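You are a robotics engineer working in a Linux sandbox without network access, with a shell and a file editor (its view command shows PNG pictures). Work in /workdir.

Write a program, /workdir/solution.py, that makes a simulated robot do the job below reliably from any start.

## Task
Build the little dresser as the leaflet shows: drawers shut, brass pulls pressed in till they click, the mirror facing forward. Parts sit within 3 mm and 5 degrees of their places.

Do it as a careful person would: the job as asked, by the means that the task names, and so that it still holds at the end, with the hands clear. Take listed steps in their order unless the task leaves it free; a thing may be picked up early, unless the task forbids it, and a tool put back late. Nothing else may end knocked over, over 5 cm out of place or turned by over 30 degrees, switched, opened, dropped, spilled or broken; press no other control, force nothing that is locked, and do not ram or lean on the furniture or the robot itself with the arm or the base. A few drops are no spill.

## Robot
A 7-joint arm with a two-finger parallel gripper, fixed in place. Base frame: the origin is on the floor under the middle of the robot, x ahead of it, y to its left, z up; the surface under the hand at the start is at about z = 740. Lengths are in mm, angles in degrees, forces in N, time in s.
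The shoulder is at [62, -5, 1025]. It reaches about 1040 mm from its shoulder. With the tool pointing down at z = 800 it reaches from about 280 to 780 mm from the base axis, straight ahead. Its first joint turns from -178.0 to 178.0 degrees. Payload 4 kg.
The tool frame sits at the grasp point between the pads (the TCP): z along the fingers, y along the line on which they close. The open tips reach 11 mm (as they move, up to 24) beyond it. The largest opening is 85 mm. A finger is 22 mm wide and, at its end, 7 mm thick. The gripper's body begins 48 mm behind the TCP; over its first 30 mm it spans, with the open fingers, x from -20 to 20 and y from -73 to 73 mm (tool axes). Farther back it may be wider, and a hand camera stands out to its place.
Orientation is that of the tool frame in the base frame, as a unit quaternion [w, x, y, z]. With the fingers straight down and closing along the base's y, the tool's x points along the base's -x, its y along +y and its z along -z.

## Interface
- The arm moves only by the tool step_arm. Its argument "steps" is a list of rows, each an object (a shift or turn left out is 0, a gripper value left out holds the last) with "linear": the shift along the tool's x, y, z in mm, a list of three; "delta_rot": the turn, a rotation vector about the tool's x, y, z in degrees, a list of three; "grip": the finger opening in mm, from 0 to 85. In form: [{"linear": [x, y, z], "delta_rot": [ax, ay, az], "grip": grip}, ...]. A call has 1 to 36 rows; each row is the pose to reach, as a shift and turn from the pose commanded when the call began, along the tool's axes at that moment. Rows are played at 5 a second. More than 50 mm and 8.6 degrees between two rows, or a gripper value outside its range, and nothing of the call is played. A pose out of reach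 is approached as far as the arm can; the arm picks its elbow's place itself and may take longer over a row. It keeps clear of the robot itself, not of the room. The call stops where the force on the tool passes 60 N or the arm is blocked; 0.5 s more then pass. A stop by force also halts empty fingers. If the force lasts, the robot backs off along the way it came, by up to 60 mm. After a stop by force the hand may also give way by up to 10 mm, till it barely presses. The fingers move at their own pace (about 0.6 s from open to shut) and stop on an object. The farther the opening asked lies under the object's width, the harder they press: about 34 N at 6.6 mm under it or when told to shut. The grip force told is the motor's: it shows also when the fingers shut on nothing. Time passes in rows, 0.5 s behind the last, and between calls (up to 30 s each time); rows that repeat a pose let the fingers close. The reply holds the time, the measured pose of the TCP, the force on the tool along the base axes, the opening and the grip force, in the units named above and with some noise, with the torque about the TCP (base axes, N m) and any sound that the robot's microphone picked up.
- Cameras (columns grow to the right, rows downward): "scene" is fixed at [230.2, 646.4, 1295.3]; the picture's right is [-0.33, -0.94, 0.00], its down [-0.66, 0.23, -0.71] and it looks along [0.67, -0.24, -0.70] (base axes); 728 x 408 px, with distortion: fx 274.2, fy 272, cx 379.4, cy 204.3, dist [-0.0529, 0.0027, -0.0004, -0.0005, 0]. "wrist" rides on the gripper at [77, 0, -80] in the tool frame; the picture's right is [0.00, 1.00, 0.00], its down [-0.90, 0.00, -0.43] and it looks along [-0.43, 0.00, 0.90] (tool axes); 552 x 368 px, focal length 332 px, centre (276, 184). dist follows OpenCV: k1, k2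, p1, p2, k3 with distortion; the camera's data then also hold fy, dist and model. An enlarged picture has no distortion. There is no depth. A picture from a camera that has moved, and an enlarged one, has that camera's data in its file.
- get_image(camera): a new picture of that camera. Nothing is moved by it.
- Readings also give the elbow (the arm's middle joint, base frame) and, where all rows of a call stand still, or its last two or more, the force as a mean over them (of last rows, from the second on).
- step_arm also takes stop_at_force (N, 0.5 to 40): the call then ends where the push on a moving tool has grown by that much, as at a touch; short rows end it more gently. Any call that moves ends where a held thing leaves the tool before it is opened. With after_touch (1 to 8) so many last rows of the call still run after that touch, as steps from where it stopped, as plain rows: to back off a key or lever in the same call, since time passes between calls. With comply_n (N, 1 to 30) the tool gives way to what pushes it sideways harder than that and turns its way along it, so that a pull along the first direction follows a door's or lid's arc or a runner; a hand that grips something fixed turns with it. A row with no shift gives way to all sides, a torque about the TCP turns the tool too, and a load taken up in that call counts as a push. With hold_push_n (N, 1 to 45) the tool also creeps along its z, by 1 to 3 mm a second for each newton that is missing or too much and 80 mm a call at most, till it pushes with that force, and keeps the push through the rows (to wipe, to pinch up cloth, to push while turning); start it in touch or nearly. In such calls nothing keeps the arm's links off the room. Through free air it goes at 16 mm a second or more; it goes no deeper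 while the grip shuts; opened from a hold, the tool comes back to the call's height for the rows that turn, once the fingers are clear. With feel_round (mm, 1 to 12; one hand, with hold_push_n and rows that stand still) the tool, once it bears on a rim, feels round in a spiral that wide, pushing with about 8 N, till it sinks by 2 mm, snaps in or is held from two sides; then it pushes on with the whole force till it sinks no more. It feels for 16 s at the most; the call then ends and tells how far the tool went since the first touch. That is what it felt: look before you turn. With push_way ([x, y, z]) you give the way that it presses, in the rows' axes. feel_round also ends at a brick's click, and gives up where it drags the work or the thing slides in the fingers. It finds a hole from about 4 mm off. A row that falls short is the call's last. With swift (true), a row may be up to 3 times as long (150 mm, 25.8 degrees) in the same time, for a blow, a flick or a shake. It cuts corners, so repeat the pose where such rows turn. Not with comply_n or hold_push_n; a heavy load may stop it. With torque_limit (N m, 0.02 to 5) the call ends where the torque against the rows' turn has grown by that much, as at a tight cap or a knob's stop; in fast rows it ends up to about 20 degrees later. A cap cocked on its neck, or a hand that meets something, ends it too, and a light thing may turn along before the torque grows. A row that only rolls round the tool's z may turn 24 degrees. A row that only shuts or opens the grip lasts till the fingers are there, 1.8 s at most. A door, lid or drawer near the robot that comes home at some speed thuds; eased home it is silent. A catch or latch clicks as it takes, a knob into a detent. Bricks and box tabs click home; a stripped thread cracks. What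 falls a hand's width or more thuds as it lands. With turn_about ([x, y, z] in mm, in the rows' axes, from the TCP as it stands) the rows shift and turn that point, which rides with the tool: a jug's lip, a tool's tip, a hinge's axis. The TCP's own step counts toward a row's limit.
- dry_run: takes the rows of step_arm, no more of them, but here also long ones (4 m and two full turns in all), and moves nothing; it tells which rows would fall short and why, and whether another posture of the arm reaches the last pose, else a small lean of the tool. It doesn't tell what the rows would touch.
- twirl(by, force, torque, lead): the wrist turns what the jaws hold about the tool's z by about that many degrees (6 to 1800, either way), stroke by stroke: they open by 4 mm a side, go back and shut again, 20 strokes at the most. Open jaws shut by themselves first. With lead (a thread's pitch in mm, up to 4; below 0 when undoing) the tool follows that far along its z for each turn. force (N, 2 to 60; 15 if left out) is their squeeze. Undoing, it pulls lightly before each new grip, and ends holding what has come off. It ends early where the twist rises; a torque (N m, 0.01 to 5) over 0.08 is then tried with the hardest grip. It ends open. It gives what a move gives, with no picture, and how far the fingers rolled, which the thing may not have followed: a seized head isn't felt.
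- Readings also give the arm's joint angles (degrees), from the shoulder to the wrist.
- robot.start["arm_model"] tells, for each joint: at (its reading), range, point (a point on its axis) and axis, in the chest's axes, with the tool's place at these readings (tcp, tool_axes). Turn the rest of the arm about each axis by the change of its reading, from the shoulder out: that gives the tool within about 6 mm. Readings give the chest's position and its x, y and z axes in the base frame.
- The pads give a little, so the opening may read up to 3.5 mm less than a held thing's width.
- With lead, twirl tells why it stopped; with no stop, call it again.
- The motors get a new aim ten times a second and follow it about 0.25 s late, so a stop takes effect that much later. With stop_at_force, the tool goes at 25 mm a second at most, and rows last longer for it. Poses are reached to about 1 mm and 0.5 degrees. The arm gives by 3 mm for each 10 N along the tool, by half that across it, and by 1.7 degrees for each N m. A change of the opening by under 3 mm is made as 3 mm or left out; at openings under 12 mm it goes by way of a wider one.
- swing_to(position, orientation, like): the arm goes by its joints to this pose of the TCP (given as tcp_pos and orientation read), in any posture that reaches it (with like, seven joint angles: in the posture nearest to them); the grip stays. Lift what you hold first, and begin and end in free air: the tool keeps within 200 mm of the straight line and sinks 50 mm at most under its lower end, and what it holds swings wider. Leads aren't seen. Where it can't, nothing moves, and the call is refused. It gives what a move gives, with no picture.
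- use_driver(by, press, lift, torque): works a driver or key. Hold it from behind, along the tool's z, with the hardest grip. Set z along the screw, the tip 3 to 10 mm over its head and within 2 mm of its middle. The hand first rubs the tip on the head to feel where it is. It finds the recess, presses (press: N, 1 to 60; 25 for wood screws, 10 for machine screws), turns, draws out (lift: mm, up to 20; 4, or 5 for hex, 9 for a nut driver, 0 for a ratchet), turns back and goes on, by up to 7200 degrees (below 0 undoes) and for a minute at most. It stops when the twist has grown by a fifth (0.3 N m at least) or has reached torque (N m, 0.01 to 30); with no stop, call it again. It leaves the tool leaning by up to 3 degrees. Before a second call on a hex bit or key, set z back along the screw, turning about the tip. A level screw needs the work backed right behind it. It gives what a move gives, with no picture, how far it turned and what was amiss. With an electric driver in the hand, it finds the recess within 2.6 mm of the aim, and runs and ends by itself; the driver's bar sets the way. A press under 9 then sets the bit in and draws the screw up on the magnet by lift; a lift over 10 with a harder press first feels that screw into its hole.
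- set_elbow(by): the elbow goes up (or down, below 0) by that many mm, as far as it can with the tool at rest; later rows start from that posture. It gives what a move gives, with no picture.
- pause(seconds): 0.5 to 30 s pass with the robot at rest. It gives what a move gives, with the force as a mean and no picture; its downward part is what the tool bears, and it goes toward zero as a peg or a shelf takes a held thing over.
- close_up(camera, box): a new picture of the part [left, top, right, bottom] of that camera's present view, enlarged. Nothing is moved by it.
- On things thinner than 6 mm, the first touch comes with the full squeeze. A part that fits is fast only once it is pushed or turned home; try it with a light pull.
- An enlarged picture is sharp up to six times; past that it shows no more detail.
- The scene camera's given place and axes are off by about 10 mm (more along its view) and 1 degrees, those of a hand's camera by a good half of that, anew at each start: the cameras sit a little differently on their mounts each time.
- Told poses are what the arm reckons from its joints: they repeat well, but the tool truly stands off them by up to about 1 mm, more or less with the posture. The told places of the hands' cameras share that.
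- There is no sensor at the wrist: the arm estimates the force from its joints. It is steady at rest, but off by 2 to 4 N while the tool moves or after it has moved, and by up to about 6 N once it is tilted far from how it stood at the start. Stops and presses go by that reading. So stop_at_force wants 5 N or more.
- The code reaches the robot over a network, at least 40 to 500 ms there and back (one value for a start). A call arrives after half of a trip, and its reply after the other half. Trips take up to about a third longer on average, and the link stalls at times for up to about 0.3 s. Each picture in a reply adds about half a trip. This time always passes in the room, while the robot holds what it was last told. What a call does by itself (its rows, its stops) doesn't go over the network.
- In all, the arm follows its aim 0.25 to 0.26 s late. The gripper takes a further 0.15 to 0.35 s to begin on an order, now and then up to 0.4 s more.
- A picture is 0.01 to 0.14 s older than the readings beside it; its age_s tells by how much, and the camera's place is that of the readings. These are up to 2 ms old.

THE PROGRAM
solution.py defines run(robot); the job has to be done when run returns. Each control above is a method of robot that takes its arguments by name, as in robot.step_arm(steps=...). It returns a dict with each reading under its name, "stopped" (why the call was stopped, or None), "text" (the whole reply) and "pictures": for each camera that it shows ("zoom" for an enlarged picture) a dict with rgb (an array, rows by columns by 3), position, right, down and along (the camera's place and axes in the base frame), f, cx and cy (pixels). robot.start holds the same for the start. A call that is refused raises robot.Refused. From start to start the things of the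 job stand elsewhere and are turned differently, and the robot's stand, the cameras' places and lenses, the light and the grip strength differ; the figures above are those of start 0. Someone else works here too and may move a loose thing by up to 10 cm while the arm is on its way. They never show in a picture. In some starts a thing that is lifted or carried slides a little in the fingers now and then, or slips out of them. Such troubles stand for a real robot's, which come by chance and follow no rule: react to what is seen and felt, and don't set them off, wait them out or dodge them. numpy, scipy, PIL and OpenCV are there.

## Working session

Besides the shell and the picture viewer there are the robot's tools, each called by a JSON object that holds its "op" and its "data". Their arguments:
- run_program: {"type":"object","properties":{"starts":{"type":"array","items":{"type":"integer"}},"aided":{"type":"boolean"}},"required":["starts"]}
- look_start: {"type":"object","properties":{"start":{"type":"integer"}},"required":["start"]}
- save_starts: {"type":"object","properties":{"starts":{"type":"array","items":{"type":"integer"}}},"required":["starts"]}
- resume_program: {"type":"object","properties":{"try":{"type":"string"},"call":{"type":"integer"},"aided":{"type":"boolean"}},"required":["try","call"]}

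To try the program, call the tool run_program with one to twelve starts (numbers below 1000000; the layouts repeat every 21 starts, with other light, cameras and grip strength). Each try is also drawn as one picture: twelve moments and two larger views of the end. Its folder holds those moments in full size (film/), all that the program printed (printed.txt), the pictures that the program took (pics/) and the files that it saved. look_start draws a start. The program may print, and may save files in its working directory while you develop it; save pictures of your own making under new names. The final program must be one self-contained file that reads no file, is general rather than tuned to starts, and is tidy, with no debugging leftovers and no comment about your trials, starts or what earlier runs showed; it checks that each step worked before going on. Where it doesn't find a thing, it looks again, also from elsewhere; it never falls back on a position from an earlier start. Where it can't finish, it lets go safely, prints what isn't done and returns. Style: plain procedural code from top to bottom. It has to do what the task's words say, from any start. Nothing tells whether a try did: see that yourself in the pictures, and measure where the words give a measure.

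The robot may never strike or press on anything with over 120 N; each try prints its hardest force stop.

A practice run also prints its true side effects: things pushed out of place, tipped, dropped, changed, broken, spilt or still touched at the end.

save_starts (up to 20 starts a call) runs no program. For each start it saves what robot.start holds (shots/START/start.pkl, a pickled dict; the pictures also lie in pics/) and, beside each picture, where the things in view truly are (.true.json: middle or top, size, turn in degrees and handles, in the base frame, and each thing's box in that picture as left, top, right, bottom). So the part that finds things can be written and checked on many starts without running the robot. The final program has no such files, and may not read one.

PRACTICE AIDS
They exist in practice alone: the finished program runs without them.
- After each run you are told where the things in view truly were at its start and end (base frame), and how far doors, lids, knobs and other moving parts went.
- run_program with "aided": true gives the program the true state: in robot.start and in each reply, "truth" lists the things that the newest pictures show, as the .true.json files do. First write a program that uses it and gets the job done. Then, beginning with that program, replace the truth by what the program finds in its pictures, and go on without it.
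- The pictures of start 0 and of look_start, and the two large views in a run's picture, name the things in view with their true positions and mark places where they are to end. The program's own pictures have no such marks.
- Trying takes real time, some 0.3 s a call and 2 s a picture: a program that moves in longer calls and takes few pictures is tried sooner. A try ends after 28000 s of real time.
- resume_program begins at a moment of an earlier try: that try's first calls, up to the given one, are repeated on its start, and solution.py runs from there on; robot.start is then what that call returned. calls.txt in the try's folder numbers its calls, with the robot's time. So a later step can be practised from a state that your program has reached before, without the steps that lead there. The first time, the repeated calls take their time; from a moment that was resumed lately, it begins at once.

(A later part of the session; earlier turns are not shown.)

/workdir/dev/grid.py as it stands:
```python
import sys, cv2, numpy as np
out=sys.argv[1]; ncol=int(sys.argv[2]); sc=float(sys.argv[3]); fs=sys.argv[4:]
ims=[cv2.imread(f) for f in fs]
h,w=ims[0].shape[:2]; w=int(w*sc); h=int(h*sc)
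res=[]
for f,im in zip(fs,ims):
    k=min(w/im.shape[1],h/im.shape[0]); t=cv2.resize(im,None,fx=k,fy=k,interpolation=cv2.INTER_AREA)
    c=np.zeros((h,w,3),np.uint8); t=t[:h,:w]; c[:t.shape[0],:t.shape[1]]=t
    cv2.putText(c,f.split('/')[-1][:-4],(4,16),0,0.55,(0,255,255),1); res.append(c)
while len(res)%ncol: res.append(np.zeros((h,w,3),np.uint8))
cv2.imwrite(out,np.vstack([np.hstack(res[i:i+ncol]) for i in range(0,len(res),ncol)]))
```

```bash
cd /workdir && sed -n '/camera/,$p' runs/012_start0/trace.txt | cut -c1-230; echo; sed -n '/camera/,$p' runs/012_start5/trace.txt | cut -c1-260 | head -40
```

```text
camera [ 5.45 -5.48  2.12 -0.05  0.24  0.27]
== right side from call 63, real 160 s
   #64 t139.9 step_arm n3 {'grip': 60} {} -> [455.1, 185.2, 987.5] F [-1.1, 0.1, -1.3] w 60.5 0.1  {"joints allow a turn about the tool's z of": [100.0, -360.0]}
  look 0069_rightside_sight_stock
    fit rack (refine) share 0.55 n 766 moved [ 0.04  1.45 -0.17 -0.07  0.03 -0.  ] err [-0.8  1.8 -0.2] yaw 0.3 tilt 0
  look 0070_rightside_zoom_on
    fit right side (sight_stock) share 0.97 n 542 moved [ 0.34  0.75 -0.33 -0.06 -0.17 -0.11] err [-0.8  0.6 -1.1] yaw 0.2 tilt 0
   #71 t159.5 step_arm n3 {'grip': 26} {} -> [575.2, 396.4, 962.0] F [-0.4, -0.3, -0.3] w 26.4 0.1  {"joints allow a turn about the tool's z of": [330.0, -50.0]}
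   #72 t164.2 step_arm n21 {'linear': [-2.1, -0.5, 74.8], 'delta_rot': [0.1, 0.0, 0.3]} {'stop_at_force': 8} -> [583.3, 395.0, 887.5] F [-0.3, -1.0, 0.8] w 26.4 0.1  {"joints allow a turn about the tool's z of": [330.0, -50.0]}
   #73 t166.0 step_arm n3 {'grip': 0} {} -> [583.3, 395.0, 887.5] F [-0.1, -0.8, 1.0] w 9.9 33.9  {"joints allow a turn about the tool's z of": [330.0, -50.0]}
   #74 t168.8 step_arm n11 {'linear': [-3.0, -0.0, -33.9], 'delta_rot': [0.0, -0.0, -0.0]} {'stop_at_force': 25} -> [583.7, 394.8, 921.4] F [-0.2, -0.3, -1.9] w 9.9 33.5  {"joints allow a turn about the tool's z of": [330.0, -50.0
  look 0078_rightside_put_in
  look 0079_rightside_zoom_on
    fit right side (sight_held) share 0.98 n 245 moved [ 0.24 -0.17  0.22 -0.12  0.53 -0.06] err [ 0.6  0.5 -1.2] yaw 0.2 tilt 0
    fit plinth (sight_dresser) share 0.93 n 342 moved [-0.33 -0.21 -0.77  0.06 -0.03  0.02] err [-0.4 -0.8 -0.8] yaw -0.1 tilt 0
   #80 t182.7 step_arm n10 {'linear': [1.4, 0.6, 21.0], 'delta_rot': [0.2, -0.6, 0.3]} {'stop_at_force': 6} -> [459.3, 292.5, 908.6] F [-1.3, -0.2, -1.2] w 9.9 34.3  {"joints allow a turn about the tool's z of": [190.0, -250.0]}
  look 0081_rightside_put_in
  look 0082_rightside_zoom_on
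    fit right side (sight_held) share 0.97 n 244 moved [-0.02 -0.01 -0.04  0.01 -0.03  0.01] err [ 0.2  0.6 -1.1] yaw -0.3 tilt 0
    fit plinth (sight_dresser) share 0.94 n 325 moved [0.03 0.16 0.05 0.06 0.01 0.  ] err [-0.4 -0.7 -0.7] yaw -0.1 tilt 0
   #83 t184.4 step_arm n3 {'linear': [0.1, 0.1, 2.0], 'delta_rot': [-0.1, -0.0, -0.2]} {} -> [459.1, 292.5, 907.1] F [0.3, -1.0, -0.1] w 9.9 34.0  {"joints allow a turn about the tool's z of": [190.0, -250.0]}
   #84 t188.0 step_arm n15 {'linear': [1.8, 0.0, 18.9], 'delta_rot': [0.0, -0.0, -0.0]} {'stop_at_force': 8} -> [458.9, 292.6, 889.4] F [-2.3, -1.1, 3.0] w 9.9 33.8  {"joints allow a turn about the tool's z of": [190.0, -250.0]}
  look 0085_rightside_put_in
   #86 t189.5 step_arm n3 {'grip': 26} {} -> [459.3, 292.6, 888.4] F [-0.6, 0.5, -0.8] w 26.4 0.0  {"joints allow a turn about the tool's z of": [190.0, -250.0]}
   #87 t193.7 step_arm n18 {'linear': [0.0, 0.0, -75.0], 'delta_rot': [0.0, -0.0, -0.0]} {'stop_at_force': 12} -> [466.5, 292.4, 962.7] F [-0.2, 0.2, -2.2] w 26.4 0.0  {"joints allow a turn about the tool's z of": [190.0, -250.0]}
  look 0088_rightside_check
    fit plinth (sight_dresser) share 0.90 n 432 moved [-0.01 -0.09 -0.07 -0.17 -0.01 -0.04] err [-0.4 -0.8 -0.8] yaw -0.1 tilt 0
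    fit right side (check) share 0.97 n 218 moved [ 0.39  0.02  0.13 -0.17 -0.26 -0.13] err [ 0.2 -0.3 -0.2] yaw -0.3 tilt 0
   placed right side [ 0.39  0.02  0.13 -0.13 -0.23 -0.13]
== left side from call 88, real 208 s
   #89 t195.6 step_arm n3 {'grip': 60} {} -> [466.4, 292.3, 962.7] F [-0.1, 0.3, -2.1] w 60.5 0.1  {"joints allow a turn about the tool's z of": [190.0, -250.0]}
  look 0093_leftside_sight_stock
    fit rack (refine) share 0.80 n 800 moved [-0.01 -2.39 -0.37 -0.03  0.05 -0.04] err [-0.8 -0.6 -0.4] yaw 0.2 tilt 0
  look 0094_leftside_zoom_on
    fit left side (sight_stock) share 0.92 n 434 moved [ 0.51  2.63 -0.22 -0.02 -0.17 -0.03] err [-0.1  0.7 -1.1] yaw 0.2 tilt 0
   #95 t209.1 step_arm n3 {'grip': 26} {} -> [577.5, 461.6, 963.0] F [-0.1, 0.4, -1.5] w 26.4 0.0  {"joints allow a turn about the tool's z of": [310.0, -50.0]}
   #96 t214.0 step_arm n21 {'linear': [0.8, -1.0, 75.7], 'delta_rot': [0.0, -0.1, 0.2]} {'stop_at_force': 8} -> [582.3, 459.4, 886.6] F [-0.3, 1.2, 0.1] w 26.4 0.0  {"joints allow a turn about the tool's z of": [320.0, -50.0]}
   #97 t215.6 step_arm n3 {'grip': 0} {} -> [582.4, 459.5, 886.8] F [-0.4, 1.1, 0.1] w 9.9 33.6  {"joints allow a turn about the tool's z of": [320.0, -50.0]}
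   #98 t218.3 step_arm n11 {'linear': [-3.0, 0.0, -33.9], 'delta_rot': [0.0, -0.0, 0.0]} {'stop_at_force': 25} -> [582.4, 459.3, 921.0] F [-1.0, -1.2, -1.2] w 9.9 33.3  {"joints allow a turn about the tool's z of": [310.0, -50.0]}
  look 0103_leftside_put_in
  look 0104_leftside_zoom_on
    fit left side (sight_held) share 0.93 n 303 moved [ 0.11 -0.35  0.06 -0.11  0.09  0.16] err [ 0.1  0.3 -0.7] yaw -0.2 tilt 0
    fit plinth (sight_dresser) share 0.97 n 396 moved [ 0.58  0.23 -0.13 -0.13  0.13 -0.15] err [ 0.2 -0.6 -0.9] yaw -0.3 tilt 0
   #105 t232.6 step_arm n9 {'linear': [0.8, -0.2, 20.6], 'delta_rot': [0.1, 0.0, 0.1]} {'stop_at_force': 6} -> [478.3, 113.1, 908.0] F [0.0, -0.2, -0.9] w 9.9 33.9  {"joints allow a turn about the tool's z of": [220.0, -250.0]}
  look 0106_leftside_put_in
  look 0107_leftside_zoom_on
    fit left side (sight_held) share 0.94 n 312 moved [ 0.2   0.11 -0.58  0.03 -0.   -0.  ] err [ 0.3 -0.1 -0.5] yaw -0.2 tilt 0
    fit plinth (sight_dresser) share 0.95 n 424 moved [ 0.06 -0.17 -0.01  0.14  0.01  0.19] err [ 0.3 -0.7 -0.9] yaw -0.1 tilt 0
   #108 t234.3 step_arm n3 {'linear': [0.3, -0.1, 2.7], 'delta_rot': [0.0, 0.0, -0.1]} {} -> [478.1, 113.2, 904.8] F [0.4, -1.1, -1.0] w 9.9 33.7  {"joints allow a turn about the tool's z of": [220.0, -250.0]}
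   #109 t237.9 step_arm n15 {'linear': [1.7, 0.0, 18.9], 'delta_rot': [-0.0, -0.0, -0.0]} {'stop_at_force': 8} -> [478.4, 113.5, 888.5] F [-2.2, -0.5, 4.2] w 9.9 33.3  {"joints allow a turn about the tool's z of": [220.0, -250.0]}
  look 0110_leftside_put_in
   #111 t240.3 step_arm n3 {'grip': 26} {} -> [478.4, 113.5, 888.5] F [-0.5, -0.2, 0.3] w 26.4 0.1  {"joints allow a turn about the tool's z of": [220.0, -250.0]}
   #112 t244.5 step_arm n18 {'linear': [0.0, 0.0, -75.0], 'delta_rot': [0.0, 0.0, -0.0]} {'stop_at_force': 12} -> [484.7, 113.2, 961.0] F [-0.4, 0.5, -1.2] w 26.4 0.1  {"joints allow a turn about the tool's z of": [220.0, -240.0]}
  look 0113_leftside_check
    fit plinth (sight_dresser) share 0.96 n 520 moved [ 0.24  0.2  -0.04 -0.07 -0.05 -0.15] err [ 0.5 -0.5 -1. ] yaw -0.2 tilt 0
    fit left side (check) share 0.98 n 195 moved [ 0.09 -0.08  0.27 -0.03 -0.13 -0.26] err [ 0.7  0.2 -0.1] yaw -0.5 tilt 0
   placed left side [ 0.09 -0.08  0.27  0.06 -0.2  -0.26]
== back from call 113, real 252 s
   #114 t246.5 step_arm n3 {'grip': 60} {} -> [484.6, 113.2, 960.9] F [-0.3, 0.6, -1.2] w 60.5 0.0  {"joints allow a turn about the tool's z of": [220.0, -240.0]}
  look 0118_back_sight_stock
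    fit rack (refine) share 0.80 n 750 moved [ 0.24  0.55 -0.89 -0.01  0.28  0.14] err [-0.5 -0.  -0.9] yaw 0.4 tilt 0
  look 0119_back_zoom_on
    fit back (sight_stock) share 0.97 n 382 moved [ 0.07  0.15 -0.11 -3.84  0.01 -0.04] err [ 0.5  0.4 -1.4] yaw 0.3 tilt 4
   #120 t258.3 step_arm n3 {'grip': 34} {} -> [532.1, 532.9, 937.8] F [-2.0, -0.8, 1.3] w 34.4 0.0  {"joints allow a turn about the tool's z of": [310.0, -60.0]}
   #121 t263.1 step_arm n21 {'linear': [0.4, -0.4, 75.2], 'delta_rot': [-0.1, -0.1, 0.1]} {'stop_at_force': 8} -> [550.6, 530.1, 865.4] F [-0.1, 0.3, 1.5] w 34.4 0.2  {"joints allow a turn about the tool's z of": [310.0, -70.0]}
   #122 t264.9 step_arm n3 {'grip': 0} {} -> [550.5, 530.0, 865.5] F [-0.3, 0.0, 1.9] w 6.1 32.5  {"joints allow a turn about the tool's z of": [310.0, -70.0]}
   #123 t267.7 step_arm n11 {'linear': [-8.8, 0.0, -32.8], 'delta_rot': [0.0, -0.0, 0.0]} {'stop_at_force': 25} -> [550.3, 529.3, 899.1] F [-0.9, -1.4, -1.1] w 6.1 32.7  {"joints allow a turn about the tool's z of": [310.0, -60.0]
  look 0130_back_put_in
  look 0131_back_zoom_on
    fit back (sight_held) share 0.96 n 274 moved [-1.63 -0.52  0.44 -0.19  0.5   0.13] err [ 2.5 -1.  -1.1] yaw -0.1 tilt 0
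    fit plinth (sight_dresser) share 0.80 n 706 moved [-0.42  0.06 -0.02  0.16 -0.24  0.11] err [ 0.1 -0.5 -1. ] yaw -0.1 tilt 0
    fit left side (sight_dresser) share 0.66 n 171 moved [ 0.02 -0.02  0.02 -0.01 -0.09  0.42] err [-0.1 -0.1 -0.4] yaw 0.0 tilt 0
    fit right side (sight_dresser) share 0.85 n 353 moved [ 0.17 -0.14 -0.24  0.06  0.11  0.19] err [ 0.8 -0.3 -0.4] yaw -0.1 tilt 0
   #132 t287.8 step_arm n10 {'linear': [8.8, 0.2, 20.1], 'delta_rot': [0.2, -0.6, -0.1]} {'stop_at_force': 6} -> [415.9, 146.4, 1015.3] F [-0.5, 0.5, -1.0] w 6.1 32.9  {"joints allow a turn about the tool's z of": [90.0, -350.0]}
  look 0133_back_put_in
  look 0134_back_zoom_on
    fit back (sight_held) share 0.95 n 276 moved [-1.   -0.15  0.39 -0.05  0.51  0.04] err [ 2.9 -0.9 -1.3] yaw -0.1 tilt 0
    fit plinth (sight_dresser) share 0.84 n 748 moved [ 0.13  0.16  0.23  0.04  0.01 -0.01] err [ 0.2 -0.3 -0.8] yaw -0.1 tilt 0
    fit left side (sight_dresser) share 0.74 n 263 moved [ 0.28  0.09 -0.05  0.02 -0.13  0.13] err [ 0.2  0.1 -0.2] yaw 0.2 tilt 0
    fit right side (sight_dresser) share 0.93 n 308 moved [ 0.27 -0.05 -0.12  0.02 -0.04  0.04] err [ 1.1 -0.2 -0.3] yaw -0.0 tilt 0
   #135 t289.8 step_arm n3 {'linear': [1.3, -0.0, 2.3], 'delta_rot': [0.2, -0.7, 0.0]} {} -> [416.8, 146.4, 1012.4] F [-0.4, -0.8, 0.4] w 6.1 32.8  {"joints allow a turn about the tool's z of": [90.0, -350.0]}
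   #136 t297.4 step_arm n35 {'linear': [13.5, 0.2, 47.4], 'delta_rot': [-0.0, -0.0, -0.0]} {'stop_at_force': 8} -> [416.0, 146.1, 962.9] F [0.5, 0.3, -0.1] w 6.1 33.1  {"joints allow a turn about the tool's z of": [100.0, -350.0]}
   #137 t304.9 step_arm n35 {'linear': [13.5, 0.2, 47.4], 'delta_rot': [-0.0, -0.0, -0.0]} {'stop_at_force': 8} -> [415.9, 146.4, 913.7] F [1.1, 0.5, -0.7] w 6.1 33.0  {"joints allow a turn about the tool's z of": [140.0, -350.0]}
   #138 t310.5 step_arm n25 {'linear': [9.4, 0.2, 33.1], 'delta_rot': [-0.0, -0.0, -0.0]} {'stop_at_force': 8} -> [416.3, 146.9, 881.8] F [-1.0, 0.6, 4.8] w 6.1 32.4  {"joints allow a turn about the tool's z of": [140.0, -350.0]}
  look 0139_back_put_in
   #140 t312.7 step_arm n3 {'grip': 34} {} -> [416.3, 146.7, 881.9] F [-0.6, 0.3, 0.4] w 33.9 0.0  {"joints allow a turn about the tool's z of": [140.0, -350.0]}
   #141 t316.8 step_arm n18 {'linear': [0.0, 0.0, -75.0], 'delta_rot': [-0.0, 0.0, 0.0]} {'stop_at_force': 12} -> [417.0, 125.4, 951.5] F [0.6, 0.9, -1.3] w 33.9 0.0  {"joints allow a turn about the tool's z of": [100.0, -350.0]}
  look 0142_back_check
    fit plinth (sight_dresser) share 0.80 n 569 moved [ 0.59 -0.49 -0.65  0.03 -0.33 -0.03] err [ 0.9 -0.8 -1.4] yaw -0.2 tilt 0
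    fit left side (sight_dresser) share 0.80 n 176 moved [-0.23  0.17 -0.15 -0.03  0.11  0.15] err [ 0.3 -0.1 -1.5] yaw 0.3 tilt 0
    fit right side (sight_dresser) share 0.94 n 154 moved [ 0.12 -0.12 -0.03  0.02  0.04  0.1 ] err [ 1.5 -1.  -0.4] yaw 0.0 tilt 0
    fit back (check) share 0.82 n 66 moved [0.36 0.12 0.57 0.06 0.43 0.25] err [ 1.7 -0.5 -0.3] yaw -0.0 tilt 0
   placed back [-0.96 -0.3   0.5  -0.08  0.92  0.15]
== drawer 1 from call 142, real 336 s
   #143 t318.9 step_arm n3 {'grip': 60} {} -> [417.0, 125.5, 951.5] F [0.7, 0.8, -1.4] w 60.0 0.1  {"joints allow a turn about the tool's z of": [100.0, -350.0]}
  look 0148_drawer1_sight_stock
    fit drawer 1 (refine) share 0.98 n 273 moved [ 2.21  0.21 -1.47 -0.19  0.01 -0.12] err [ 0.6  0.3 -1.6] yaw -0.2 tilt 90
   #149 t332.1 step_arm n3 {'grip': 25} {} -> [406.3, -255.7, 850.1] F [-0.2, -0.4, -0.3] w 24.8 0.1  {"joints allow a turn about the tool's z of": [280.0, -190.0]}
   #150 t337.1 step_arm n22 {'linear': [-2.5, 0.1, 76.6], 'delta_rot': [-0.1, -0.2, -0.0]} {'stop_at_force': 8} -> [404.2, -255.8, 773.5] F [-0.6, -1.4, 0.2] w 24.8 0.2  {"joints allow a turn about the tool's z of": [280.0, -190.0
   #151 t338.6 step_arm n3 {'grip': 0} {} -> [404.3, -255.8, 773.6] F [1.0, -0.2, 0.2] w 8.8 33.7  {"joints allow a turn about the tool's z of": [280.0, -190.0]}
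   #152 t342.8 step_arm n18 {'linear': [0.0, 0.0, -60.0], 'delta_rot': [-0.0, 0.0, -0.0]} {'stop_at_force': 25} -> [403.9, -255.8, 833.4] F [-0.2, 0.1, -2.5] w 8.8 33.9  {"joints allow a turn about the tool's z of": [280.0, -190.0
  look 0158_drawer1_put_in
  look 0159_drawer1_zoom_on
    fit drawer 1 (sight_held) share 0.97 n 89 moved [ 0.   -0.21 -0.14 -0.24  0.28 -0.11] err [ 1.3 -0.6 -1.2] yaw 0.1 tilt 90
    fit plinth (sight_dresser) share 0.00 n 0 moved [-0.  0. -0.  0.  0.  0.] err [ 0.9 -0.8 -1.4] yaw -0.2 tilt 0
Traceback (most recent call last):
  File "solution.py", line 1391, in run
    real_run(robot)
    ~~~~~~~~^^^^^^^
  File "solution.py", line 1298, in run
    build(name)
    ~~~~~^^^^^^
  File "solution.py", line 1375, in build
    real_build(name)
    ~~~~~~~~~~^^^^^^
  File "solution.py", line 1290, in build
    put_in(name, chosen)
    ~~~~~~^^^^^^^^^^^^^^
  File "solution.py", line 1247, in put_in
    raise Trouble("the dresser is not where it was")
<run_path>.Trouble: the dresser is not where it was


camera [ 3.82  2.88  2.53 -0.1  -0.05 -0.18]
== right side from call 62, real 163 s
   #63 t149.6 step_arm n3 {'grip': 60} {} -> [419.8, -41.0, 987.8] F [-0.2, 0.9, 0.1] w 60.3 0.0  {"joints allow a turn about the tool's z of": [40.0, -360.0]}
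  look 0067_rightside_sight_stock
    fit rack (refine) share 0.56 n 652 moved [-1.    1.67  0.89 -0.03 -0.03  0.23] err [-1.8  2.4  0.9] yaw 0.7 tilt 0
  look 0068_rightside_zoom_on
    fit right side (sight_stock) share 0.88 n 424 moved [-0.16  0.15 -0.16  0.04  0.11 -0.06] err [-1.5  0.6  0.3] yaw 0.6 tilt 0
   #69 t162.3 step_arm n3 {'grip': 26} {} -> [567.7, 149.8, 963.8] F [0.4, 1.3, -0.8] w 26.1 0.0  {"joints allow a turn about the tool's z of": [190.0, -230.0]}
   #70 t167.2 step_arm n21 {'linear': [2.3, -1.4, 74.8], 'delta_rot': [0.1, -0.1, 0.0]} {'stop_at_force': 8} -> [563.8, 151.2, 888.4] F [-0.9, 0.8, -0.5] w 26.1 0.1  {"joints allow a turn about the tool's z of": [190.0, -240.0]}
   #71 t169.0 step_arm n3 {'grip': 0} {} -> [563.8, 151.0, 888.6] F [-0.9, 0.4, -0.3] w 9.9 30.1  {"joints allow a turn about the tool's z of": [190.0, -240.0]}
   #72 t171.9 step_arm n11 {'linear': [-3.0, 0.0, -33.9], 'delta_rot': [-0.0, -0.0, 0.0]} {'stop_at_force': 25} -> [563.7, 151.3, 922.5] F [-0.3, 0.6, -2.0] w 9.9 30.1  {"joints allow a turn about the tool's z of": [190.0, -230.0]}
  look 0076_rightside_put_in
  look 0077_rightside_zoom_on
    fit right side (sight_held) share 0.96 n 261 moved [ 0.54 -1.17 -2.35 -0.04 -0.25 -0.07] err [-0.6  0.6  2.7] yaw 0.4 tilt 0
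    fit plinth (sight_dresser) share 0.94 n 360 moved [-1.16 -0.18 -0.45  0.1  -0.17  0.03] err [ 0.1  0.3 -0.4] yaw 0.3 tilt 0
   #78 t185.5 step_arm n10 {'linear': [1.1, 0.5, 23.4], 'delta_rot': [0.2, 0.3, 0.0]} {'stop_at_force': 6} -> [513.5, 15.3, 906.7] F [-0.1, 1.8, 0.0] w 9.9 30.0  {"joints allow a turn about the tool's z of": [340.0, -120.0]}
  look 0079_rightside_put_in
  look 0080_rightside_zoom_on
    fit right side (sight_held) share 0.93 n 336 moved [ 0.24  0.03 -1.58 -0.05 -0.17  0.07] err [-0.7  1.   4.3] yaw 0.3 tilt 0
    fit plinth (sight_dresser) share 0.97 n 366 moved [-0.13 -0.21  0.04  0.03 -0.13  0.06] err [-0.   0.1 -0.4] yaw 0.4 tilt 0
   #81 t187.9 step_arm n3 {'linear': [0.6, -0.2, 3.4], 'delta_rot': [0.0, 0.0, -0.1]} {} -> [512.7, 16.1, 903.1] F [1.0, 2.2, -2.3] w 9.9 30.0  {"joints allow a turn about the tool's z of": [340.0, -120.0]}
   #82 t191.2 step_arm n15 {'linear': [1.5, 0.0, 18.9], 'delta_rot': [0.0, 0.0, -0.0]} {'stop_at_force': 8} -> [512.8, 16.4, 890.2] F [0.2, 1.7, 0.4] w 9.9 30.1 stopped in row 13: the force on the tool changed by as much as was asked; the commanded pose now li
  look 0083_rightside_put_in
Traceback (most recent call last):
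  File "solution.py", line 1391, in run
    real_run(robot)
    ~~~~~~~~^^^^^^^
  File "solution.py", line 1298, in run
    build(name)
    ~~~~~^^^^^^
  File "solution.py", line 1375, in build
    real_build(name)
    ~~~~~~~~~~^^^^^^
  File "solution.py", line 1290, in build
    put_in(name, chosen)
    ~~~~~~^^^^^^^^^^^^^^
  File "solution.py", line 1252, in put_in
    raise Trouble(f"the {name} stopped {left - 2:.0f} mm short of its place")
<run_path>.Trouble: the right side stopped 4 mm short of its place
```

```bash
cd /workdir && grep -h "stopped in" runs/012_start5/trace.txt | cut -c200-; cd runs; python3 ../dev/grid.py ../dev/g1.png 3 0.6 012_start0/o_00{69,78,79}*.jpg 012_start0/o_01{33,34,58}*.jpg 012_start5/o_00{79,80,83}*.jpg
```

```text
ol changed by as much as was asked; the commanded pose now lies on the row's line, as far along as the tool got {"joints allow a turn about the tool's z of": [340.0, -120.0], 'stopped in row 13': "the force on the tool changed by as much as was asked; the commanded pose now lies on the row's line, as far along as the tool got"}
```

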